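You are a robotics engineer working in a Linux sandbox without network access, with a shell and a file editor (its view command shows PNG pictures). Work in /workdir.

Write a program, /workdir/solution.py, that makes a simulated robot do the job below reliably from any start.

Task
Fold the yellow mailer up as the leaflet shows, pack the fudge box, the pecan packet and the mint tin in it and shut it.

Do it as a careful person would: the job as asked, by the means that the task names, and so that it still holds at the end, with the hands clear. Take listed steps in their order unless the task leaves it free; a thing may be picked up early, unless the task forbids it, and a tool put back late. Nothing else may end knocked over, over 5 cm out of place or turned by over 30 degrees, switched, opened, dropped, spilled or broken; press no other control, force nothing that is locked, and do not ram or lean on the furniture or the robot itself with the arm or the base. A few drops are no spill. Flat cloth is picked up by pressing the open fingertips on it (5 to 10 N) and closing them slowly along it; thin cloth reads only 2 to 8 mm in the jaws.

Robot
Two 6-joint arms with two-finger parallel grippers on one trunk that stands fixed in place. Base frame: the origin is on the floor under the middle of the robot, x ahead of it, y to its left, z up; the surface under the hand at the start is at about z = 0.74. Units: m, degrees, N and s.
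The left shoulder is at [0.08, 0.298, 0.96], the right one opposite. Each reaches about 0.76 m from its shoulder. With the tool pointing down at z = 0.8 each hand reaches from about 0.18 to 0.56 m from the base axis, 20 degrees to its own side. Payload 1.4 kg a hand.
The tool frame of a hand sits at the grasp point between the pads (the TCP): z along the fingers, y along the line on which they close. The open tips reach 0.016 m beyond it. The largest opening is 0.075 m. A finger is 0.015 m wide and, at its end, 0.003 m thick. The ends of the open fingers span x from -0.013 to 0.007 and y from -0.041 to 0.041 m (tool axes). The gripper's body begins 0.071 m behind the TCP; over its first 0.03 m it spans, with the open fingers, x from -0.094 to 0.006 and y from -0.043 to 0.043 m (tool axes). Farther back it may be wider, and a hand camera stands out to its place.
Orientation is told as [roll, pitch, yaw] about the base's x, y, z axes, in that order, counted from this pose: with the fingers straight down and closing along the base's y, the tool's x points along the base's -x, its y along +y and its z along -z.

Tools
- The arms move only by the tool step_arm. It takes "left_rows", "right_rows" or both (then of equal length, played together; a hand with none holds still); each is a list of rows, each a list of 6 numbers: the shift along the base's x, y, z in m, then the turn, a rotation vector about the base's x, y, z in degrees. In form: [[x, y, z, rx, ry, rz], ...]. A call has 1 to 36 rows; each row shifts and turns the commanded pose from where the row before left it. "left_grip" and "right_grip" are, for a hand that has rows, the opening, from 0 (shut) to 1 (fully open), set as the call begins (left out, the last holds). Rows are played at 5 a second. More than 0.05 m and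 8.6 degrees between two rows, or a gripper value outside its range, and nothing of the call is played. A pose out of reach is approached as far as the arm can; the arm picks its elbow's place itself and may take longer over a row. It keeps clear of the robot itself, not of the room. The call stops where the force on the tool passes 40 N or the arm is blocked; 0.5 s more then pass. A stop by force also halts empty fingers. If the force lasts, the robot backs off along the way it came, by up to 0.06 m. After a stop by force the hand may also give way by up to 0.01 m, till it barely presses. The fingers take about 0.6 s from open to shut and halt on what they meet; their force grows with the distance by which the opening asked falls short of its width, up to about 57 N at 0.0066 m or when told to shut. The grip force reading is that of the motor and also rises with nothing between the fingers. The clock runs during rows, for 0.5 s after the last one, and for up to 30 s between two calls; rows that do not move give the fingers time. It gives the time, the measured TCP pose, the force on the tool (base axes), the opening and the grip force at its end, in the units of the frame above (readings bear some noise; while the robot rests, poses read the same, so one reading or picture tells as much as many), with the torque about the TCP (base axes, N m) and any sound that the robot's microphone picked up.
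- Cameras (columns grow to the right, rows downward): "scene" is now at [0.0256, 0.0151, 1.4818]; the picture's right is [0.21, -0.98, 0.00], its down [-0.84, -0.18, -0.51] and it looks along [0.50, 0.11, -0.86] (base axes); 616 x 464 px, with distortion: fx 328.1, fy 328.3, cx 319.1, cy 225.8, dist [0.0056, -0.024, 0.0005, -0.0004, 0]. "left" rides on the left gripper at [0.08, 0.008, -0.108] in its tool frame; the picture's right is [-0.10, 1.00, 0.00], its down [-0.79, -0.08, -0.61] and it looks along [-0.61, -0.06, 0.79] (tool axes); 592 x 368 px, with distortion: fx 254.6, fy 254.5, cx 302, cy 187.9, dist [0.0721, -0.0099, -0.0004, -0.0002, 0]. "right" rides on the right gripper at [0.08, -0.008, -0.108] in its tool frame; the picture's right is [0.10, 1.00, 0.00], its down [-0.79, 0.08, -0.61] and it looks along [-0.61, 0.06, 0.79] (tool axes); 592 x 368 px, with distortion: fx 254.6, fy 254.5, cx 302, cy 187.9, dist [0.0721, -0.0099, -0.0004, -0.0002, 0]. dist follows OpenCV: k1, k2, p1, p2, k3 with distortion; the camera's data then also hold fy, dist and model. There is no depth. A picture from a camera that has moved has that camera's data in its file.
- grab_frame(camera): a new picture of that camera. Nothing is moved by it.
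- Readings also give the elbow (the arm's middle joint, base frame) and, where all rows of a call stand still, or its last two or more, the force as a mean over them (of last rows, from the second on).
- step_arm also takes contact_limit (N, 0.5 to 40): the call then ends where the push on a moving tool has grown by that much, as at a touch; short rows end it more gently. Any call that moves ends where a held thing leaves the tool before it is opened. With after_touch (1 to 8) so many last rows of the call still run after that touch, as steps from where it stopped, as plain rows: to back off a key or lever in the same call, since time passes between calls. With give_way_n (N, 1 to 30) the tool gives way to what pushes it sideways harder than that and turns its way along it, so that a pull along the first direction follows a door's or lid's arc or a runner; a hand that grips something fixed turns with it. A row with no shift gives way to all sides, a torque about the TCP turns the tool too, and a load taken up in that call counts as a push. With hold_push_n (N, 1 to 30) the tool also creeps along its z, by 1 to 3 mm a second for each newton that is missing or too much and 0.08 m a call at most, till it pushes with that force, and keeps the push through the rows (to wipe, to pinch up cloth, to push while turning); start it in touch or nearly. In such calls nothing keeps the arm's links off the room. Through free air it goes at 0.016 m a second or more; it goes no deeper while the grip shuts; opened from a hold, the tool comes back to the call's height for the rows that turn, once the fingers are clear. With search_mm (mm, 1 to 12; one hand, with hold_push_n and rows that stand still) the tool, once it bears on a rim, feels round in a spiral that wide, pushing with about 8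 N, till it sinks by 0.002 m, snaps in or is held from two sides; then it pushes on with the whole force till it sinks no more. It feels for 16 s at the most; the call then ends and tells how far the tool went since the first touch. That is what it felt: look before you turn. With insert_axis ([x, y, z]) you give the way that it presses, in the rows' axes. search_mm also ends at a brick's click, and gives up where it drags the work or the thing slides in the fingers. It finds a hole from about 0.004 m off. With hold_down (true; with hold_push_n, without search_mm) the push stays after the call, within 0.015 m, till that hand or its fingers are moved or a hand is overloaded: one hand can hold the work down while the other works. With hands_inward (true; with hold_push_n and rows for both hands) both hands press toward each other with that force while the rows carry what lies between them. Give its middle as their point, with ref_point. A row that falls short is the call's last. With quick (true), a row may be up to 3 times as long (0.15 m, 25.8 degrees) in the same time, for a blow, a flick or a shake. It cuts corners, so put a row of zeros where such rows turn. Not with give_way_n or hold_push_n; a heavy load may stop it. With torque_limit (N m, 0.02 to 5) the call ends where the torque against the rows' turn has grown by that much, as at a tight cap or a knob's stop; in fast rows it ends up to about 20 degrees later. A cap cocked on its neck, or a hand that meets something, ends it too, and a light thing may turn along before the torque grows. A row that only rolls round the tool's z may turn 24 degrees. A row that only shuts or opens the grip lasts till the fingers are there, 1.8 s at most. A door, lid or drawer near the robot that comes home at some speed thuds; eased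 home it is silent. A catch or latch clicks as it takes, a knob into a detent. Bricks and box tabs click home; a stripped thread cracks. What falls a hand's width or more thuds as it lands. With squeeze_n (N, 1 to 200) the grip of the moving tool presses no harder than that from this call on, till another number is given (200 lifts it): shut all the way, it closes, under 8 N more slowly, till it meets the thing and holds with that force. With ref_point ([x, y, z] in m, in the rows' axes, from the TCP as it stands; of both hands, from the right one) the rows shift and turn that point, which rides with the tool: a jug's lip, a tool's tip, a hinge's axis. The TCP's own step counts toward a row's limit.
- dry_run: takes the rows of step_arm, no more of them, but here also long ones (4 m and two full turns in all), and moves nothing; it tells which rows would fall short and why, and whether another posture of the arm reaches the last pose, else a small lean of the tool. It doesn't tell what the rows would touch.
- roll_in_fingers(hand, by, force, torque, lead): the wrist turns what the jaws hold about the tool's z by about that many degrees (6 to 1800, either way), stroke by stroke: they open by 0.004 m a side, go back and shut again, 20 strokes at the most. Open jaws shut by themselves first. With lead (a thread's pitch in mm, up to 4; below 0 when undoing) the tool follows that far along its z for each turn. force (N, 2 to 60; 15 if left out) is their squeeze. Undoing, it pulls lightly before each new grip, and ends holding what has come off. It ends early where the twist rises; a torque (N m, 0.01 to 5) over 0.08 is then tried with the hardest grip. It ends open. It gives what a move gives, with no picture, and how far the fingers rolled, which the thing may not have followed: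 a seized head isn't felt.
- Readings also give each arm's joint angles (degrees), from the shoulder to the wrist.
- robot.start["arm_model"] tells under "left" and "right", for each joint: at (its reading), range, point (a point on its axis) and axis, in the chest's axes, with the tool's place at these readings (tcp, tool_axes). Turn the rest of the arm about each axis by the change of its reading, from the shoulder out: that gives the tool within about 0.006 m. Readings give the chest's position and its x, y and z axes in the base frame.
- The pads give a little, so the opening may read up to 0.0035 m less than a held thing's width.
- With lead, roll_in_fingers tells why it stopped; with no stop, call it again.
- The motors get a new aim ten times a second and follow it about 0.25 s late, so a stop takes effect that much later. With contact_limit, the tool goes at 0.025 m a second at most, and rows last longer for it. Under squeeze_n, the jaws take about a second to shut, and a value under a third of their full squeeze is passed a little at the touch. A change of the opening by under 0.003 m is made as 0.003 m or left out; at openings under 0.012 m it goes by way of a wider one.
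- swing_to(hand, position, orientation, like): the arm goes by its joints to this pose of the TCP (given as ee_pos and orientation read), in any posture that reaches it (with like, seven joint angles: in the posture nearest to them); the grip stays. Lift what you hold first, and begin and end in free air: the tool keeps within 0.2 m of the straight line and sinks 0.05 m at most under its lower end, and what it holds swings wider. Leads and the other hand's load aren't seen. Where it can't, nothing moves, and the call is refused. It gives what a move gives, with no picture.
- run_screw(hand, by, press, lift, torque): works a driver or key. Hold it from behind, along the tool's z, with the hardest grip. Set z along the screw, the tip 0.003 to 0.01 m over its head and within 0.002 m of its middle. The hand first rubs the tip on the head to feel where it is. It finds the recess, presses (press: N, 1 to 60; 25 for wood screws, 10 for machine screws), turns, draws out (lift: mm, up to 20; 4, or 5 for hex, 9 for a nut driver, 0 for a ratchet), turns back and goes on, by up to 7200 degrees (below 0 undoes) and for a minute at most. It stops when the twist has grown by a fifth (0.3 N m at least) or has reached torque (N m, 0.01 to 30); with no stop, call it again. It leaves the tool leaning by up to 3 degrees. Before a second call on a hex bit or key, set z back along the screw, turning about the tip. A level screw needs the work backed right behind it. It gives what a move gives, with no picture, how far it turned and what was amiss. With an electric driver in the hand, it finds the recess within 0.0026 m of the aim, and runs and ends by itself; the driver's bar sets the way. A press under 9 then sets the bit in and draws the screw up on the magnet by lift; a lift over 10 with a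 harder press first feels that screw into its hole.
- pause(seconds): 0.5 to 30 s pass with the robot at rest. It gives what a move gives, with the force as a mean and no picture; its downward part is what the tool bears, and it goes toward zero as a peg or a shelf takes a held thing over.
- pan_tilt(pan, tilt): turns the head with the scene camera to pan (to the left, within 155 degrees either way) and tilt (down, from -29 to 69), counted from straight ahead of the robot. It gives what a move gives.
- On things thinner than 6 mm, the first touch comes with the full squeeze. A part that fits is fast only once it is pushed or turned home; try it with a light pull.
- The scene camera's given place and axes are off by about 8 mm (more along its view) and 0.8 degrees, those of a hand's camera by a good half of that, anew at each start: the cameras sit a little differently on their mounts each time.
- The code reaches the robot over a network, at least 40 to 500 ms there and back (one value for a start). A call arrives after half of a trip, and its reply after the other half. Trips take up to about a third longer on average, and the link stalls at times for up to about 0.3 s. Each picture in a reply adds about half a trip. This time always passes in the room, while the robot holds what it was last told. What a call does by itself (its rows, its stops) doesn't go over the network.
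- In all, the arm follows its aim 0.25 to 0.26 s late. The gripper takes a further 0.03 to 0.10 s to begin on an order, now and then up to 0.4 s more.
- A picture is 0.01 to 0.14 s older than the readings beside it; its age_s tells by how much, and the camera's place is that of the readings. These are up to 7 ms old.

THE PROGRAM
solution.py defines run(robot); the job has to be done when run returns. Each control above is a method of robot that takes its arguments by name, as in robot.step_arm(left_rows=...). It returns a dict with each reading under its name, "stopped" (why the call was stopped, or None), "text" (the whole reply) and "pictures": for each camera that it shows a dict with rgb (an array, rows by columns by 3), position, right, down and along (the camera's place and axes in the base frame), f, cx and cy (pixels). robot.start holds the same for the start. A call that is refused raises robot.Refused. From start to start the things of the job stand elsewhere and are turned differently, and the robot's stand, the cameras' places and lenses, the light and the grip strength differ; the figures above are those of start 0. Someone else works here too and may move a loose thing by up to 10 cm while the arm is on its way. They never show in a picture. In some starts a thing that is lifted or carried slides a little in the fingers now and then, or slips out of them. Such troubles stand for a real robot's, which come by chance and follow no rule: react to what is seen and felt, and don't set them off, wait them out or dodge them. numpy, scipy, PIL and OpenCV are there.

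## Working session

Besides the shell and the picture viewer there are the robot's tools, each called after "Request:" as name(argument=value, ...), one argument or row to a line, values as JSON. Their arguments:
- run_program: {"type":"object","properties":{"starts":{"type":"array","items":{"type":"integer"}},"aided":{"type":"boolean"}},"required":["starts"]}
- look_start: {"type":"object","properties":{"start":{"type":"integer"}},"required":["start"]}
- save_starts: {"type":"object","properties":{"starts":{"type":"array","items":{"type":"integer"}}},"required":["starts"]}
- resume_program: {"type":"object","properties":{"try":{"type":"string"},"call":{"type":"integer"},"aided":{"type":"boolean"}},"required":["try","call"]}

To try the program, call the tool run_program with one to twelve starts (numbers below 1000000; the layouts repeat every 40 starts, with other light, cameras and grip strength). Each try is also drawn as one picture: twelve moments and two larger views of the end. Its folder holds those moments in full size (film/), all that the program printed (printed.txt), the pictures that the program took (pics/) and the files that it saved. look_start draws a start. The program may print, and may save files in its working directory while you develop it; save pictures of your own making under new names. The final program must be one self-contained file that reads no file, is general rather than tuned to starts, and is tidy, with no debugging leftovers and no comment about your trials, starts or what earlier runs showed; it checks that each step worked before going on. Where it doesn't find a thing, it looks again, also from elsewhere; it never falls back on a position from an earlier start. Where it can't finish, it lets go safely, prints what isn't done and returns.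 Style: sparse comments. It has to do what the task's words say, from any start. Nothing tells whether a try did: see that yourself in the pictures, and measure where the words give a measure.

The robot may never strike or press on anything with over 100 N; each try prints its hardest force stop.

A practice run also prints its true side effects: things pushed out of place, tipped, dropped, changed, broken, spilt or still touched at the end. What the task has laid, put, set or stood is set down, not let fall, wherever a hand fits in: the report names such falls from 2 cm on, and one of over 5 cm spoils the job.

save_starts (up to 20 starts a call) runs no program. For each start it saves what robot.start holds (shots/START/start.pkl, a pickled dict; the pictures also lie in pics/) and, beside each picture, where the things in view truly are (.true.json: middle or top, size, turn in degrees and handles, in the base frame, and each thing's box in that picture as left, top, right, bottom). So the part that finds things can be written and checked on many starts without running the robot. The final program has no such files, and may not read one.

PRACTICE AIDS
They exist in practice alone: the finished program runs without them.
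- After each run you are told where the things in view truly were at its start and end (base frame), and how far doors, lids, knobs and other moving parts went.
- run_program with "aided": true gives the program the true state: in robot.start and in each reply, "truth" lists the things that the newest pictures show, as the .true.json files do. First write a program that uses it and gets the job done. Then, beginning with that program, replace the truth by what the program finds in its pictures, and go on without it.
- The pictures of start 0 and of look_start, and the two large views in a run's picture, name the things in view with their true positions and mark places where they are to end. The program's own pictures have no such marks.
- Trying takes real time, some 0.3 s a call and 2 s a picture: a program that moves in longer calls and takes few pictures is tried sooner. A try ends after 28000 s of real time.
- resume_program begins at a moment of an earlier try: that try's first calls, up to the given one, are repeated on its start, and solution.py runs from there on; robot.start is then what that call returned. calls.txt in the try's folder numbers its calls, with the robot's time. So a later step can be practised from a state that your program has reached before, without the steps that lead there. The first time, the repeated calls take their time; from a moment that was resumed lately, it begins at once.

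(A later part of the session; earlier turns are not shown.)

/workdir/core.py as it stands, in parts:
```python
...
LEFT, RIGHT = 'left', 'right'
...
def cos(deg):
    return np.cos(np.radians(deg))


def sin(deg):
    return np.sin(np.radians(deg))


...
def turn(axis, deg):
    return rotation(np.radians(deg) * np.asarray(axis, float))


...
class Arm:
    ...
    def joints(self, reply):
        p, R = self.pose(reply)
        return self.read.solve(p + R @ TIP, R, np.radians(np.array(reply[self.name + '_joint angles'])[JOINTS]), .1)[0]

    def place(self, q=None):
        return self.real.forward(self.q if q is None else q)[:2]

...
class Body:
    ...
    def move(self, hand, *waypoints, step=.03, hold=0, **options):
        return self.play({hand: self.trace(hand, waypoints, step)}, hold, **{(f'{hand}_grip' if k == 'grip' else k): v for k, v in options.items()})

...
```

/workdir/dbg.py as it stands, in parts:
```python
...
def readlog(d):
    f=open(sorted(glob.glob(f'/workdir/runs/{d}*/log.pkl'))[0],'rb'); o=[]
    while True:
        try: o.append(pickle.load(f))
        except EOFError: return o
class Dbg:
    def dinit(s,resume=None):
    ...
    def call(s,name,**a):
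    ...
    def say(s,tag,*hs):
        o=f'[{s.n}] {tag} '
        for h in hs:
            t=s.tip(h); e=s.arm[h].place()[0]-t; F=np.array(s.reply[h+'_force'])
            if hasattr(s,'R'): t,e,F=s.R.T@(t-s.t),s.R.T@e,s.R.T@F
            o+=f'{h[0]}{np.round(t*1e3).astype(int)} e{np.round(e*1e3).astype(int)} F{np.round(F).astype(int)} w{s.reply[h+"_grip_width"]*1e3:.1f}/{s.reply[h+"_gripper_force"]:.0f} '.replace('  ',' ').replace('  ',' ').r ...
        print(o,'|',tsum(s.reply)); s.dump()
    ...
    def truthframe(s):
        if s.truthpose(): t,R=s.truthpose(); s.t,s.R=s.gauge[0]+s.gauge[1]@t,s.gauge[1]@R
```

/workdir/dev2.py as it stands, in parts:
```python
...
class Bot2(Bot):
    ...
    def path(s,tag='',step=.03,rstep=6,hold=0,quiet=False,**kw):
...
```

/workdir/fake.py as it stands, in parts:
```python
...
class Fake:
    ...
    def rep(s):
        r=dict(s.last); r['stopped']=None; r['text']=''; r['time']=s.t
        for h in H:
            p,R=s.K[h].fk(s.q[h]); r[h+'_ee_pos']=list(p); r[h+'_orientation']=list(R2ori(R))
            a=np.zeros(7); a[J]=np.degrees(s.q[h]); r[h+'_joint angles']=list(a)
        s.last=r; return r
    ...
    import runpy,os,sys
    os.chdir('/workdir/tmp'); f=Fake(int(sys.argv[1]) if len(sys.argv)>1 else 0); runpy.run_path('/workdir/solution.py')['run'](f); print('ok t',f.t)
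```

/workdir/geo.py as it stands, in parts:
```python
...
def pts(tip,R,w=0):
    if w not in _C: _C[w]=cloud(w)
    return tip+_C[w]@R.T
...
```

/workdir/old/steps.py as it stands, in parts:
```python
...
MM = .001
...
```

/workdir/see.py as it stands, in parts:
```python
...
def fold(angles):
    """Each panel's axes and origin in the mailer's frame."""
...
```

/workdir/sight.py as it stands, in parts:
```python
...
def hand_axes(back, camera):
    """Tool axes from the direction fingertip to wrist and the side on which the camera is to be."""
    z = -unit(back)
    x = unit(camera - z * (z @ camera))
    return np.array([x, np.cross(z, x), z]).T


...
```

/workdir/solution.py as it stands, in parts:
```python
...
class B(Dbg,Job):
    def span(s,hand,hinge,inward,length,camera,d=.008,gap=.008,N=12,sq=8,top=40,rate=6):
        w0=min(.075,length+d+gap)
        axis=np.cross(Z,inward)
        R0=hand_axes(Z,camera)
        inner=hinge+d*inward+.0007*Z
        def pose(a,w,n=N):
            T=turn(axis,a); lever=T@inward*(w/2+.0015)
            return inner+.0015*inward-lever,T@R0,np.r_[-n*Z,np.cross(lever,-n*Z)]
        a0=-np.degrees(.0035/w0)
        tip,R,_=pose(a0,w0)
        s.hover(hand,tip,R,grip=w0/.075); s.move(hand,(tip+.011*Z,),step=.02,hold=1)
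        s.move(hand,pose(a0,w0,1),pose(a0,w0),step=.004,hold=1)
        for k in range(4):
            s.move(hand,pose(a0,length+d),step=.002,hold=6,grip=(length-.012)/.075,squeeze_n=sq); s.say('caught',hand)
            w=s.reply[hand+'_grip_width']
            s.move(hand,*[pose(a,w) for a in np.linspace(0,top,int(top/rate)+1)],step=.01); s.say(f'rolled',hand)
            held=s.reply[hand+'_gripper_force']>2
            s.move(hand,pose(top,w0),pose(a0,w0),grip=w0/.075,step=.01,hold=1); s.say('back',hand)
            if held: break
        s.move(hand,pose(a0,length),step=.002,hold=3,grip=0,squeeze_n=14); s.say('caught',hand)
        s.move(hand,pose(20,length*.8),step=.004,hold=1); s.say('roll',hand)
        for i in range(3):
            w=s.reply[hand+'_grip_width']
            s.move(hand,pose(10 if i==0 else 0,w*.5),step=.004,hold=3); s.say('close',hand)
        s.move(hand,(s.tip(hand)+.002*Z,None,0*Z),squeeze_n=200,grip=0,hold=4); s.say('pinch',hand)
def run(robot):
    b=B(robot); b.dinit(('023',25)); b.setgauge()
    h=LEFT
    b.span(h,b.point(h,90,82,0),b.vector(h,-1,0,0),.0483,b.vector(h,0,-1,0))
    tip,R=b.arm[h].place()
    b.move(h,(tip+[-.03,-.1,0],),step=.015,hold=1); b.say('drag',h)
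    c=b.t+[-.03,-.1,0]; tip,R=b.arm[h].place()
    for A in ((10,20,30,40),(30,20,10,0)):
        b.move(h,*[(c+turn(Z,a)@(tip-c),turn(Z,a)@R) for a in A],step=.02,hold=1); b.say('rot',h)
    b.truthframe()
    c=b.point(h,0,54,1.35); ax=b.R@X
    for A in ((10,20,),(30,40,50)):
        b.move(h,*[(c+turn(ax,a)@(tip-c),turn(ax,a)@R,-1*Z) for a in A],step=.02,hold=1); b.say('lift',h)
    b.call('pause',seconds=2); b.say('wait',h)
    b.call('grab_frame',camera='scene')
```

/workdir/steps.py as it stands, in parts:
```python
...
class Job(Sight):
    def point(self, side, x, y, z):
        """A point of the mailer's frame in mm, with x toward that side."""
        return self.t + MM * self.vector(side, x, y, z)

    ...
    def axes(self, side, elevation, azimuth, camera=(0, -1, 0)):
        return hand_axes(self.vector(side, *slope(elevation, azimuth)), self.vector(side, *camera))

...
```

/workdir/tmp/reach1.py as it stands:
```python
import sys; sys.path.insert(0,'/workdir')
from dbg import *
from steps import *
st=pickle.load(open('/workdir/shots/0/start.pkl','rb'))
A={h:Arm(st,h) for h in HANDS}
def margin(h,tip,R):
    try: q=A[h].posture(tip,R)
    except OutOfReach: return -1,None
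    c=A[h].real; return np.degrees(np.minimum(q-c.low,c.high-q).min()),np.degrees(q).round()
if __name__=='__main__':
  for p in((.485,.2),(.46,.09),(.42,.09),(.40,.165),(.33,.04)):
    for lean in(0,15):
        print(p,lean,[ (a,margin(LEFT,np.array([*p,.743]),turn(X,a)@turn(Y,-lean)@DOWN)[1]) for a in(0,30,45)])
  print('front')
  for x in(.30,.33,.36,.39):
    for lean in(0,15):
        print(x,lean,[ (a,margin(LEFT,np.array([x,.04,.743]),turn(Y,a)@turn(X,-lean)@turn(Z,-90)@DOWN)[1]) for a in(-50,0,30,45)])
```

View /workdir/tmp/m0.png

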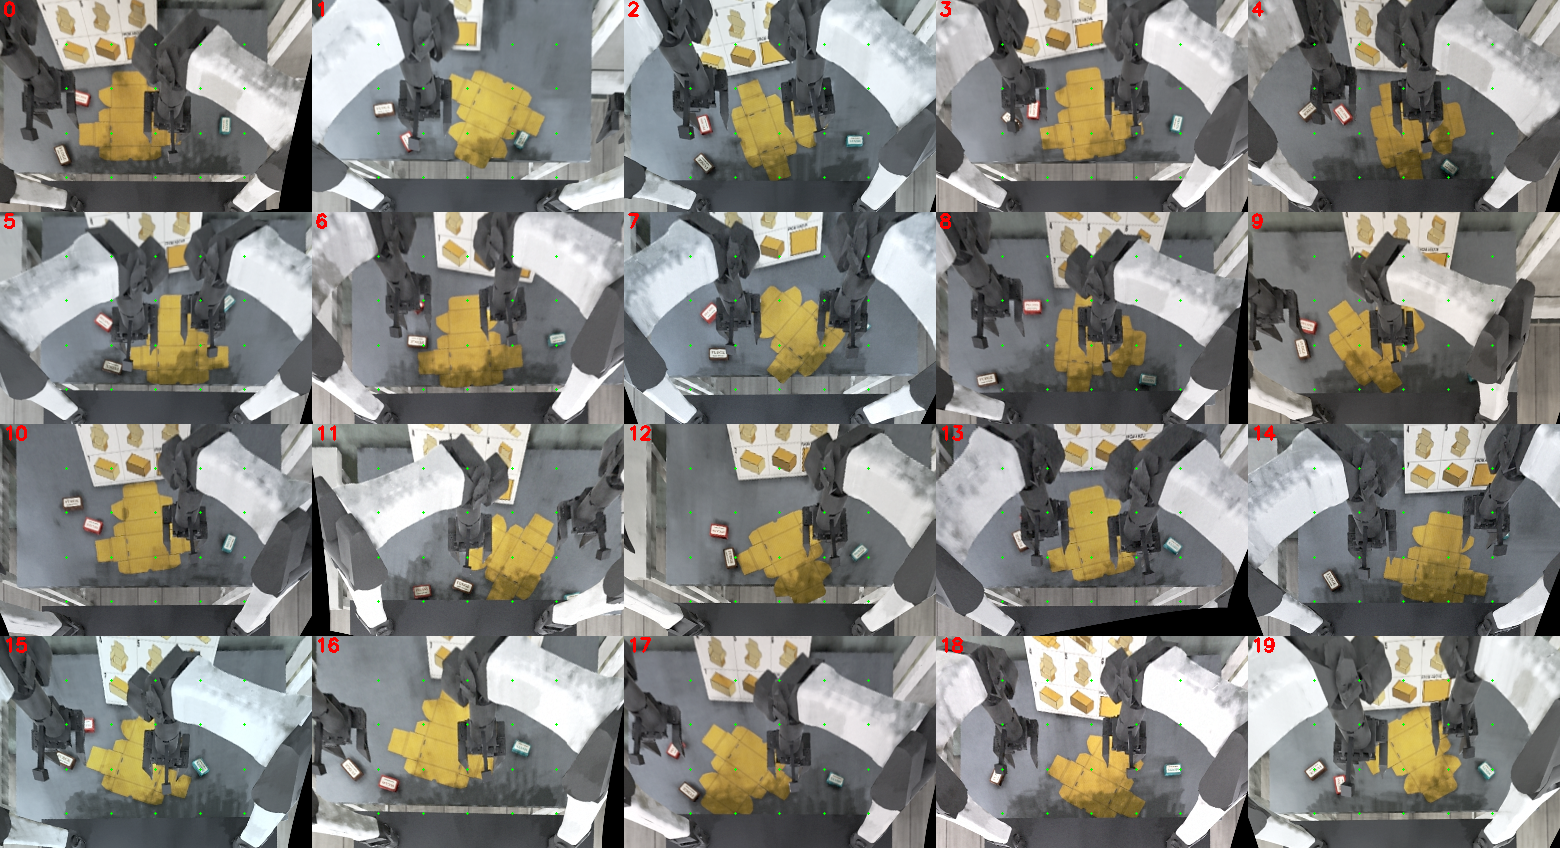

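View /workdir/tmp/m1.png

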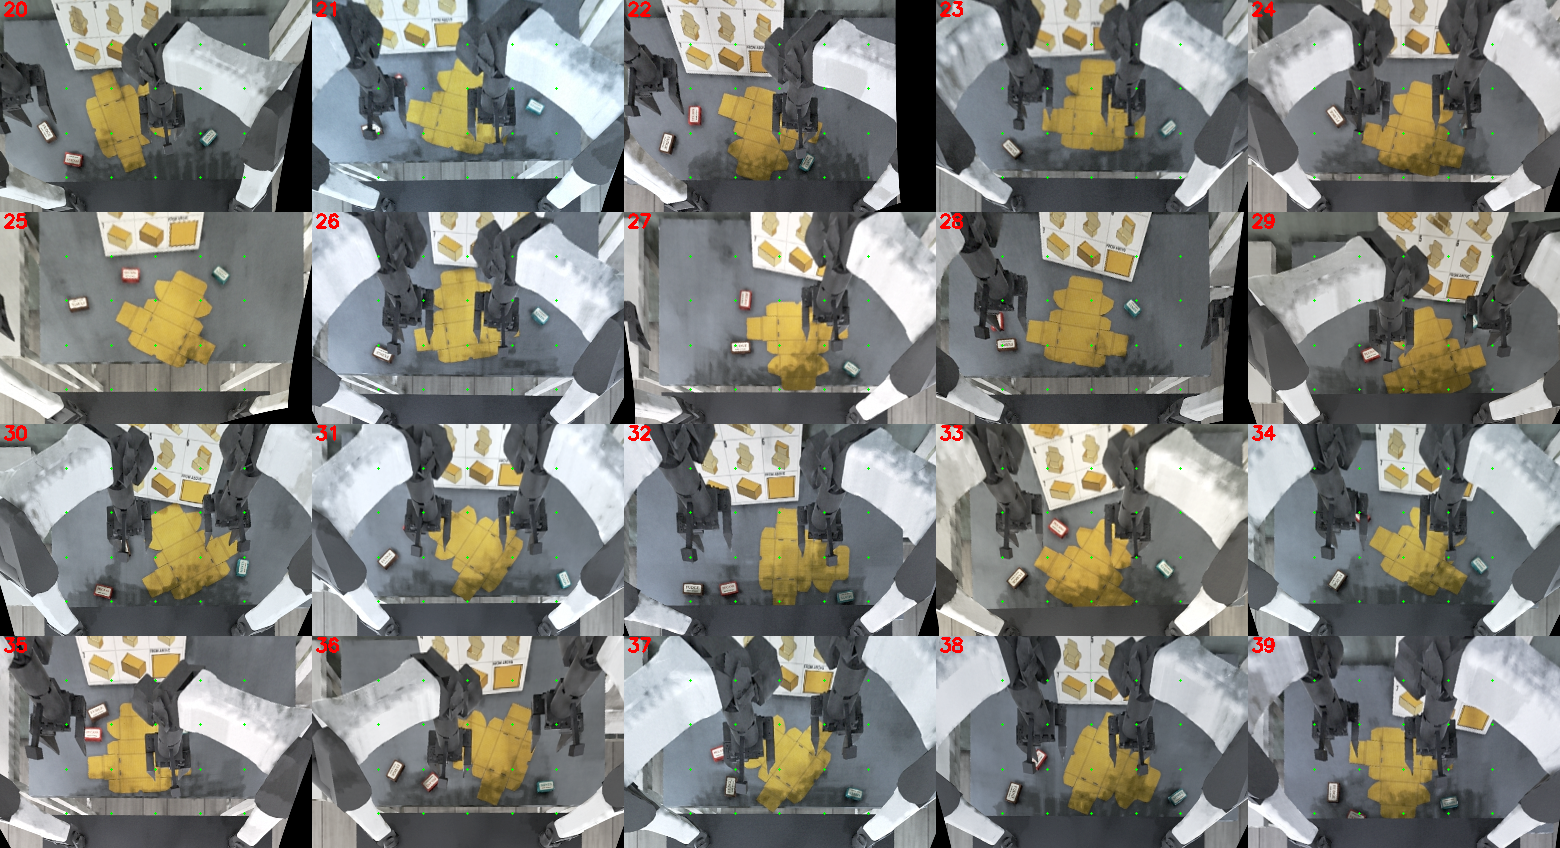

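```bash
cd /workdir; python3 - <<'E'
s=open('solution.py').read()
s=s.replace("top=40,rate=6","top=34,rate=6,lean=12").replace("R0=hand_axes(Z,camera)","R0=hand_axes(Z*cos(lean)+camera*sin(lean),camera)")
s=s.replace("hinge+d*inward+.0007*Z","hinge+d*inward+(.0007+.006*sin(abs(lean)))*Z")
s=s.replace("for A in ((10,20,),(30,40,50)):","for A in ((10,20,),(30,40,)):").replace("(tip+[-.03,-.1,0],)","(tip+[-.03,-.06,0],)").replace("c=b.t+[-.03,-.1,0]","c=b.t+[-.03,-.06,0]")
open('solution.py','w').write(s)
s=open('fake.py').read()
s=s.replace("        for h in H:\n            for row","        for h in H:\n            if h+'_grip' in k: s.last[h+'_grip_width']=.075*k[h+'_grip']; s.last[h+'_gripper_force']=5\n            for row")
open('fake.py','w').write(s)
E
python3 fake.py | tail -1
```

```text
ok t 35.10000000000001
```

Request:
resume_program(
  try="023_start0",
  call=25,
  aided=true,
)

```text
start 0: the program ran to its end; ended at 98 s after 19 calls; force stops 0; side effects: care box left back ear is still touched; picture: runs/037_start0/film.png
truly, at the start (base frame, m): yellow mailer middle [0.4, 0.108, 0.741], turned -89.0 degrees; fudge box middle [0.301, 0.407, 0.749], turned -158.0 degrees; yellow mailer inside top [0.404, 0.108, 0.743], turned -89.0 degrees; pecan packet middle [0.553, 0.327, 0.748], turned -106.0 degrees; mint tin middle [0.438, -0.321, 0.748], turned 178.0 degrees; yellow mailer right front ear middle [0.317, -0.007, 0.741], turned to -0.0 degrees (shut 90.0, open 0.0); yellow mailer left front ear middle [0.313, 0.22, 0.741], turned to -0.0 degrees (shut 90.0, open 0.0); yellow mailer right outer wall middle [0.402, -0.018, 0.741], turned to -0.0 degrees (shut 90.0, open 0.0); yellow mailer front wall middle [0.314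, 0.106, 0.741], turned to 0.0 degrees (shut 90.0, open 0.0); yellow mailer right wall top middle [0.403, -0.054, 0.741], turned to 0.0 degrees (shut 90.0, open 0.0); yellow mailer left wall top middle [0.398, 0.27, 0.741], turned to 0.0 degrees (shut 90.0, open 0.0); yellow mailer right inner wall middle [0.403, -0.089, 0.741], turned to 0.0 degrees (shut 90.0, open 0.0); yellow mailer left inner wall middle [0.397, 0.305, 0.741], turned to 0.0 degrees (shut 90.0, open 0.0); yellow mailer left outer wall middle [0.398, 0.234, 0.741], turned to -0.0 degrees (shut 90.0, open 0.0); yellow mailer left back ear middle [0.483, 0.223, 0.741], turned to 0.0 degrees (shut 90.0, open 0.0); yellow mailer right back ear middle [0.487, -0.004, 0.741], turned to 0.0 degrees (shut 90.0, open 0.0)
truly, at the end (base frame, m): yellow mailer middle [0.392, 0.072, 0.742], turned -87.0 degrees; fudge box middle [0.301, 0.407, 0.749], turned -158.0 degrees; yellow mailer inside top [0.396, 0.072, 0.743], turned -87.0 degrees; pecan packet middle [0.553, 0.327, 0.748], turned -106.0 degrees; mint tin middle [0.438, -0.321, 0.748], turned 178.0 degrees; yellow mailer left back ear middle [0.471, 0.165, 0.767], turned to 91.5 degrees (shut 90.0, open 0.0); yellow mailer left outer wall middle [0.385, 0.198, 0.742], turned to 0.3 degrees (shut 90.0, open 0.0); yellow mailer back wall middle [0.478, 0.076, 0.743], turned to 2.2 degrees (shut 90.0, open 0.0); yellow mailer left wall top middle [0.383, 0.233, 0.742], turned to 0.0 degrees (shut 90.0, open 0.0); yellow mailer left lid wing middle [0.557, 0.187, 0.746], turned to 0.4 degrees (shut 90.0, open 0.0); yellow mailer left inner wall middle [0.381, 0.269, 0.742], turned to -0.1 degrees (shut 90.0, open 0.0); yellow mailer lid middle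 [0.563, 0.081, 0.746], turned to 0.1 degrees (shut 90.0, open 0.0); yellow mailer left front ear middle [0.301, 0.181, 0.742], turned to 0.1 degrees (shut 90.0, open 0.0); yellow mailer front wall middle [0.305, 0.067, 0.742], turned to 0.0 degrees (shut 90.0, open 0.0); yellow mailer right back ear middle [0.482, -0.037, 0.743], turned to 0.1 degrees (shut 90.0, open 0.0); yellow mailer tuck flap middle [0.644, 0.085, 0.749], turned to -0.1 degrees (shut 90.0, open 0.0)
truly, parts that move: yellow mailer right front ear turns from 90 (shut) to 0 (open) degrees: -0 at the start, -0 to -0 on the way, -0 at the end; yellow mailer left front ear turns from 90 (shut) to 0 (open) degrees: -0 at the start, -0 to 0.1 on the way, 0.1 at the end; yellow mailer right outer wall turns from 90 (shut) to 0 (open) degrees: -0 at the start, -0 to -0 on the way, -0 at the end; yellow mailer front wall turns from 90 (shut) to 0 (open) degrees: 0 at the start, 0 to 0 on the way, 0 at the end; yellow mailer right wall top turns from 90 (shut) to 0 (open) degrees: 0 at the start, 0 to 0 on the way, 0 at the end; yellow mailer left wall top turns from 90 (shut) to 0 (open) degrees: 0 at the start, 0 to 0 on the way, 0 at the end; yellow mailer right inner wall turns from 90 (shut) to 0 (open) degrees: 0 at the start, 0 to 0 on the way, 0 at the end; yellow mailer left inner wall turns from 90 (shut) to 0 (open) degrees: 0 at the start, -0.1 to 0 on the way, -0.1 at the end
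[29] caught l[-115 79 5] e[5 3 -4] F[-1 -2 18] w57.3/8  | M[0.4, 0.11, 0.742] y-89 t0 
[30] rolled l[-107 79 22] e[1 3 -3] F[-1 -2 14] w46.8/6  | M[0.4, 0.107, 0.742] y-89 t0 lbe=36 
[31] back l[-123 78 5] e[9 4 -5] F[-1 0 15] w63.6/0  | M[0.4, 0.107, 0.742] y-89 t0 lbe=8 
[32] caught l[-118 78 5] e[11 4 -5] F[-3 -2 14] w46.0/11  | M[0.401, 0.109, 0.742] y-89 t0 lbe=7 
[33] roll l[-112 79 17] e[12 3 -8] F[-4 -3 14] w45.2/15  | M[0.4, 0.11, 0.742] y-90 t0 lbe=31 
[34] close l[-114 79 14] e[21 3 -10] F[-3 2 15] w45.2/15  | M[0.4, 0.11, 0.742] y-90 t0 lbe=23 
[35] close l[-116 79 9] e[23 3 -7] F[-2 1 15] w45.2/14  | M[0.4, 0.109, 0.742] y-89 t0 lbe=13 
[36] close l[-116 79 9] e[22 3 -7] F[-3 1 15] w45.2/15  | M[0.4, 0.109, 0.742] y-89 t0 lbe=13 
[37] pinch l[-114 85 29] e[-2 -6 -19] F[-2 -1 8] w8.6/57  | M[0.4, 0.097, 0.742] y-92 t0 lbe=35 
[38] drag l[-69 82 50] e[12 -35 -40] F[-2 2 15] w2.0/57  | M[0.404, 0.094, 0.742] y-89 t0 lbe=96 
[39] rot l[-70 21 47] e[-10 -68 -36] F[-3 4 12] w2.0/57  | M[0.435, 0.05, 0.742] y-48 t0 lbe=75 
[40] rot l[-57 62 49] e[0 -16 -38] F[-3 -4 18] w2.0/57  | M[0.388, 0.074, 0.742] y-86 t0 lbe=91 
[41] lift l[-87 80 49] e[-1 -20 -35] F[-2 -4 19] w2.0/58  | M[0.387, 0.075, 0.742] y-88 t1 lbe=91 
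[42] lift l[-84 82 50] e[-4 -27 -36] F[-2 -3 14] w2.0/58  | M[0.391, 0.072, 0.742] y-87 t0 B=2 lbe=92 
[43] wait l[-84 82 51] e[-4 -27 -36] F[-2 -4 14] w2.0/58  | M[0.391, 0.072, 0.742] y-87 t0 B=2 lbe=92
```

```bash
cd /workdir; cp solution.py old/span2.py; cat > solution.py <<'E'
import sys; sys.path.insert(0,'/workdir')
from dbg import *
from steps import *
import time
class B(Dbg,Job):
    pass
def run(robot):
    b=B(robot); b.dinit(('037',40)); h=LEFT
    b.arm[h].q=b.arm[h].joints(b.reply); b.truthframe(); tip,R=b.arm[h].place()
    b.move(h,(tip,R,0*Z),grip=1,hold=4); b.say('open',h)
    R=b.axes(h,90,0); p=b.point(h,90,85,22)
    b.move(h,(p+.03*Z,R),(p,),hold=2)
    for n in (0,1,2,4,10):
        b.move(h,(p,),grip=0,hold=4); b.say('shut',h); t0=time.time()
        for i in range(n): b.call('pause',seconds=30)
        b.move(h,(p,),grip=1,hold=5); b.say(f'open after {n*30} real {time.time()-t0:.0f}',h)
    for i in range(3): b.call('pause',seconds=30); b.say('wait')
    for a in (60,40,20,0,-20):
        R=b.axes(h,max(a,45),0); q=b.point(h,90+22*cos(a),85,max(8,22*sin(a)))
        b.move(h,(p,),grip=0,hold=3); b.move(h,(q,R),hold=4); b.say(f'bent {a}',h); b.move(h,(p,b.axes(h,90,0)),grip=1,hold=4); b.say('open',h)
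        if a<50: break
E
python3 fake.py | tail -1
```

```text
ok t 632.5999999999999
```

Request:
resume_program(
  try="037_start0",
  call=40,
  aided=true,
)

```text
start 0: the program crashed; ended at 739 s after 36 calls; force stops 1, the hardest at 40 N; side effects: care box left back ear is still touched; picture: runs/038_start0/film.png
truly, at the start (base frame, m): yellow mailer middle [0.4, 0.108, 0.741], turned -89.0 degrees; fudge box middle [0.301, 0.407, 0.749], turned -158.0 degrees; yellow mailer inside top [0.404, 0.108, 0.743], turned -89.0 degrees; pecan packet middle [0.553, 0.327, 0.748], turned -106.0 degrees; mint tin middle [0.438, -0.321, 0.748], turned 178.0 degrees; yellow mailer right front ear middle [0.317, -0.007, 0.741], turned to -0.0 degrees (shut 90.0, open 0.0); yellow mailer left front ear middle [0.313, 0.22, 0.741], turned to -0.0 degrees (shut 90.0, open 0.0); yellow mailer right outer wall middle [0.402, -0.018, 0.741], turned to -0.0 degrees (shut 90.0, open 0.0); yellow mailer front wall middle [0.314, 0.106, 0.741], turned to 0.0 degrees (shut 90.0, open 0.0); yellow mailer right wall top middle [0.403, -0.054, 0.741], turned to 0.0 degrees (shut 90.0, open 0.0); yellow mailer left wall top middle [0.398, 0.27, 0.741], turned to 0.0 degrees (shut 90.0, open 0.0); yellow mailer right inner wall middle [0.403, -0.089, 0.741], turned to 0.0 degrees (shut 90.0, open 0.0); yellow mailer left inner wall middle [0.397, 0.305, 0.741], turned to 0.0 degrees (shut 90.0, open 0.0); yellow mailer left outer wall middle [0.398, 0.234, 0.741], turned to -0.0 degrees (shut 90.0, open 0.0); yellow mailer left back ear middle [0.483, 0.223, 0.741], turned to 0.0 degrees (shut 90.0, open 0.0); yellow mailer right back ear middle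 [0.487, -0.004, 0.741], turned to 0.0 degrees (shut 90.0, open 0.0)
truly, at the end (base frame, m): yellow mailer middle [0.413, 0.066, 0.742], turned -86.0 degrees; fudge box middle [0.301, 0.407, 0.749], turned -158.0 degrees; yellow mailer inside top [0.417, 0.066, 0.743], turned -86.0 degrees; pecan packet middle [0.553, 0.327, 0.748], turned -106.0 degrees; mint tin middle [0.438, -0.321, 0.748], turned 178.0 degrees; yellow mailer left back ear middle [0.491, 0.163, 0.766], turned to 88.5 degrees (shut 90.0, open 0.0); yellow mailer left outer wall middle [0.404, 0.192, 0.742], turned to 0.1 degrees (shut 90.0, open 0.0); yellow mailer back wall middle [0.499, 0.072, 0.742], turned to 0.5 degrees (shut 90.0, open 0.0); yellow mailer left wall top middle [0.401, 0.228, 0.742], turned to -0.0 degrees (shut 90.0, open 0.0); yellow mailer left lid wing middle [0.576, 0.184, 0.743], turned to 0.3 degrees (shut 90.0, open 0.0); yellow mailer left inner wall middle [0.399, 0.263, 0.742], turned to -0.1 degrees (shut 90.0, open 0.0); yellow mailer lid middle [0.584, 0.078, 0.743], turned to -0.0 degrees (shut 90.0, open 0.0); yellow mailer left front ear middle [0.32, 0.174, 0.742], turned to 0.1 degrees (shut 90.0, open 0.0); yellow mailer front wall middle [0.327, 0.06, 0.742], turned to 0.1 degrees (shut 90.0, open 0.0); yellow mailer right back ear middle [0.506, -0.041, 0.742], turned to 0.2 degrees (shut 90.0, open 0.0); yellow mailer tuck flap middle [0.665, 0.084, 0.743], turned to -0.0 degrees (shut 90.0, open 0.0)
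truly, parts that move: yellow mailer right front ear turns from 90 (shut) to 0 (open) degrees: -0 at the start, -0 to -0 on the way, -0 at the end; yellow mailer left front ear turns from 90 (shut) to 0 (open) degrees: -0 at the start, -0 to 0.1 on the way, 0.1 at the end; yellow mailer right outer wall turns from 90 (shut) to 0 (open) degrees: -0 at the start, -0 to -0 on the way, -0 at the end; yellow mailer front wall turns from 90 (shut) to 0 (open) degrees: 0 at the start, 0 to 0.1 on the way, 0.1 at the end; yellow mailer right wall top turns from 90 (shut) to 0 (open) degrees: 0 at the start, 0 to 0 on the way, 0 at the end; yellow mailer left wall top turns from 90 (shut) to 0 (open) degrees: 0 at the start, 0 to 0 on the way, -0 at the end; yellow mailer right inner wall turns from 90 (shut) to 0 (open) degrees: 0 at the start, 0 to 0 on the way, 0 at the end; yellow mailer left inner wall turns from 90 (shut) to 0 (open) degrees: 0 at the start, -0.1 to 0 on the way, -0.1 at the end
 0] w74.9/0  | M[0.388, 0.066, 0.742] y-86 t0 lbe=49 
[45] shut l[-82 88 29] e[-8 -3 -7] F[0 -1 1] w2.0/57  | M[0.392, 0.062, 0.742] y-86 t0 lbe=87 
[47] open after 30 real 32 l[-83 87 28] e[-7 -2 -6] F[1 0 0] w74.9/0  | M[0.391, 0.061, 0.742] y-87 t0 lbe=49 
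[48] shut l[-79 89 35] e[-11 -4 -13] F[0 0 4] w2.0/57  | M[0.394, 0.059, 0.741] y-86 t0 lbe=86 
[51] open after 60 real 70 l[-83 88 33] e[-7 -3 -11] F[1 -1 1] w74.9/0  | M[0.394, 0.058, 0.742] y-87 t0 lbe=49 
[52] shut l[-73 93 42] e[-17 -8 -20] F[0 0 7] w2.0/57  | M[0.4, 0.052, 0.742] y-87 t0 lbe=85 
[57] open after 120 real 136 l[-82 87 33] e[-8 -2 -11] F[0 -1 1] w74.9/0  | M[0.399, 0.052, 0.742] y-86 t0 lbe=49 
[58] shut l[-73 91 43] e[-17 -6 -21] F[-1 -1 5] w2.0/57  | M[0.403, 0.051, 0.742] y-86 t0 lbe=85 
[69] open after 300 real 299 l[-82 88 33] e[-8 -3 -11] F[0 0 1] w74.9/0  | M[0.404, 0.051, 0.742] y-86 t0 lbe=49 
[70] wait  | M[0.404, 0.051, 0.742] y-86 t0 lbe=49 
[71] wait  | M[0.404, 0.051, 0.742] y-86 t0 lbe=49 
[72] wait  | M[0.404, 0.051, 0.742] y-86 t0 lbe=49 
[74] bent 60 l[-97 89 31] e[-4 -4 -12] F[0 0 4] w2.0/57  | M[0.41, 0.061, 0.742] y-85 t0 lbe=57 
[75] open l[-89 85 24] e[-1 0 -2] F[-1 -3 -1] w74.9/0  | M[0.41, 0.061, 0.742] y-85 t0 lbe=49 
  <76> stops so far: 1, the hardest at 40 N stopped in row 1 (left hand): the force on the tool passed its limit at 40 N (the readings are from after the stop); the commanded pose is now the measured one
Traceback (most recent call last):
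  File "solution.py", line 20, in run
    b.move(h,(p,),grip=0,hold=3); b.move(h,(q,R),hold=4); b.say(f'bent {a}',h); b.move(h,(p,b.axes(h,90,0)),grip=1,hold=4); b.say('open',h)
    ~~~~~~^^^^^^^^^^^^^^^^^^^^^^
  File "/workdir/core.py", line 165, in move
    return self.play({hand: self.trace(hand, waypoints, step)}, hold, **{(f'{hand}_grip' if k == 'grip' else k): v for k, v in options.items()})
           ~~~~~~~~~^^^^^^^^^^^^^^^^^^^^^^^^^^^^^^^^^^^^^^^^^^^^^^^^^^^^^^^^^^^^^^^^^^^^^^^^^^^^^^^^^^^^^^^^^^^^^^^^^^^^^^^^^^^^^^^^^^^^^^^^^^^^
  File "/workdir/core.py", line 201, in play
    raise Trouble(self.reply['stopped'])
core.Trouble: stopped in row 1 (left hand): the force on the tool passed its limit at 40 N (the readings are from after the stop); the commanded pose is now the measured one
```

```bash
cd /workdir; cat > tmp/scan1.py <<'E'
import sys; sys.path.insert(0,'/workdir'); sys.path.insert(0,'/workdir/tmp')
from reach1 import *
import geo
L=readlog('034_start3'); e=[e for e in L if e['n']==68][0]; a=e['d']['arm']['right']; print('guard',np.degrees(a.q).round(),a.place()[0],a.place()[1].round(2), e['d']['reply']['right_elbow'])
print(np.array(st['arm_model']['left']['point']),st['arm_model']['left']['tcp'])
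def ear_pose(side,end,a,e,beta=27,rho=24,r=40):
    s=SIGN[side]; w='back' if end>0 else 'front'
    R,t=fold({w:a,f'{side} {w} ear':e})[f'{side} {w} ear']
    return (t+R@[s*(90+rho),end*(54+r),0])*MM,hand_axes(R@[s*cos(beta),end*sin(beta),0],R@[0,-end,0])
PATH=[(0,52),(15,52),(30,48),(45,36),(60,22),(75,10),(90,0),(115,0),(140,0)]
if __name__=='__main__':
  for beta,r in((27,40),(22,40),(32,36)):
    print(beta,r,[int(geo.pts(*ear_pose(LEFT,1,a,e,beta,r=r),0.003)[:,2].min()*1e3) for a,e in PATH])
  for end in(1,-1):
    for xc in(.30,.34,.38,.42):
      for yc in (0,.06):
        o=[]
        for yaw in range(-40,50,10):
            Rm=turn(Z,yaw-90); m=[]
            for a,e in PATH:
                p,R=ear_pose(LEFT,end,a,e); p=Rm@p+[xc,yc,.74]; R=Rm@R
                mg,q=margin(LEFT,p,R)
                w=p-.2*R[:,2]
                m.append('x' if mg<0 else 'j' if mg<8 or q[2]<35 else 'b' if w[0]<.17 and w[1]<.25 else '.')
            o.append(''.join(m))
        print(end,xc,yc,' '.join(o))
E
python3 tmp/scan1.py
```

```text
guard [-29. -21. 147.  38.  48.  -0.] [ 0.2755 -0.2808  0.899 ] [[-0.84  0.19  0.51]
 [ 0.46  0.74  0.48]
 [-0.29  0.64 -0.71]] [-0.047, -0.2712, 1.1891]
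[[ 0.06    0.3    -0.0409]
 [ 0.0799  0.2976  0.    ]
 [ 0.0799  0.2976  0.    ]
 [ 0.0869  0.2967  0.2639]
 [ 0.3357  0.2664  0.2926]
 [ 0.3751  0.2616  0.2187]
 [ 0.336   0.2667  0.1833]] [0.2925, 0.268, 0.0522]
27 40 [14, 26, 33, 35, 32, 9, 1, 0, -6]
22 40 [15, 27, 33, 35, 20, -3, -11, -12, -14]
32 36 [6, 25, 32, 32, 32, 18, 10, 8, 0]
1 0.3 0 xxx.jxxxx xx....xxx xj.....jj x........ ........x .......jx .......xx ....jjjxx ...jxxxxx
1 0.3 0.06 xxj.xxxxx xx...jxxx xj....xxx x.....jxx ........j ........x .......xx .....jjxx ...jxxxxx
1 0.34 0 xxxxxxxxx xxx..jxxx xx....jjj x........ x.......x ........x .......jx .......xx ....jjjxx
1 0.34 0.06 xxxxxxxxx xxx.jxxxx xx....xxx xj....jxx x........ ........x .......jx .......xx ....jjxxx
1 0.38 0 xxxxxxxxx xxxxxxxxx xxx...jjx xx....... x........ j.......x ........x .......xx .......xx
1 0.38 0.06 xxxxxxxxx xxxxxxxxx xxx..jxxx xx....jxx x........ x.......x ........x .......xx ......jxx
1 0.42 0 xxxxxxxxx xxxxxxxxx xxxxxxxxx xxx...... xx....... x.......x ........x ........x .......jx
1 0.42 0.06 xxxxxxxxx xxxxxxxxx xxxxxxxxx xxx...jjx xx....... x.......j j.......x ........x .......xx
-1 0.3 0 xxxxxxxxx xxxxxxxjx xxxxxxj.x xxxxxj... xxjj..... jxjxxxx.. bbjxxxxj. bbbjxxxxx bbbbjxxxx
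-1 0.3 0.06 xxxxxxxxx xxxxxxxxx xxxxxxxxx xxxxxxx.j xxxxxx... xxxxxjj.. jxxxxxx.. bjxxxxxx. bbjxxxxxx
-1 0.34 0 xxxxxxxxx xxxxxxxxx xxxxxxj.x xxxxxj..j xjxj..... jjjjjj... bbjjxxx.. bbbjxxxj. bbbbjxxxx
-1 0.34 0.06 xxxxxxxxx xxxxxxxxx xxxxxxxxx xxxxxxx.x xxxxxx... xxjj..... xxxxxxx.. bjjxxxxj. bbbxxxxxj
-1 0.38 0 xxxxxxxxx xxxxxxxxx xxxxxxjjx xxxxxj..x xxxx..... jj....... b...jjj.. bb..jjj.. bbbbjjxxx
-1 0.38 0.06 xxxxxxxxx xxxxxxxxx xxxxxxxxx xxxxxxx.x xxxxxj..j xxxx..... xjjjjjj.. bjjjxxx.. bbbjxxxj.
-1 0.42 0 xxxxxxxxx xxxxxxxxx xxxxxxxxx xxxxxx..x xxxxj...j jjj...... ......... b........ b.......j
-1 0.42 0.06 xxxxxxxxx xxxxxxxxx xxxxxxxxx xxxxxxxjx xxxxxj..x xxxx..... jj....... b...jjj.. b..jjjj..
```

```bash
cd /workdir; ls; wc -l *.py; ls runs | tail -20
```

```text
__pycache__
core.py
dbg.py
dev.py
dev2.py
fake.py
geo.py
kin.py
model.py
mont.py
old
pics
runs
see.py
shots
sight.py
solution.py
start0
steps.py
tmp
vis0.py
  202 core.py
   46 dbg.py
  114 dev.py
   90 dev2.py
   28 fake.py
   43 geo.py
   37 kin.py
   54 model.py
   15 mont.py
  197 see.py
  116 sight.py
   21 solution.py
   84 steps.py
   22 vis0.py
 1069 total
022_start13
022_start23
022_start3
023_start0
024_start0
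025_start0
026_start0
027_start0
028_start0
029_start0
030_start0
031_start0
032_start0
033_start0
034_start23
034_start3
035_start0
036_start0
037_start0
038_start0
```

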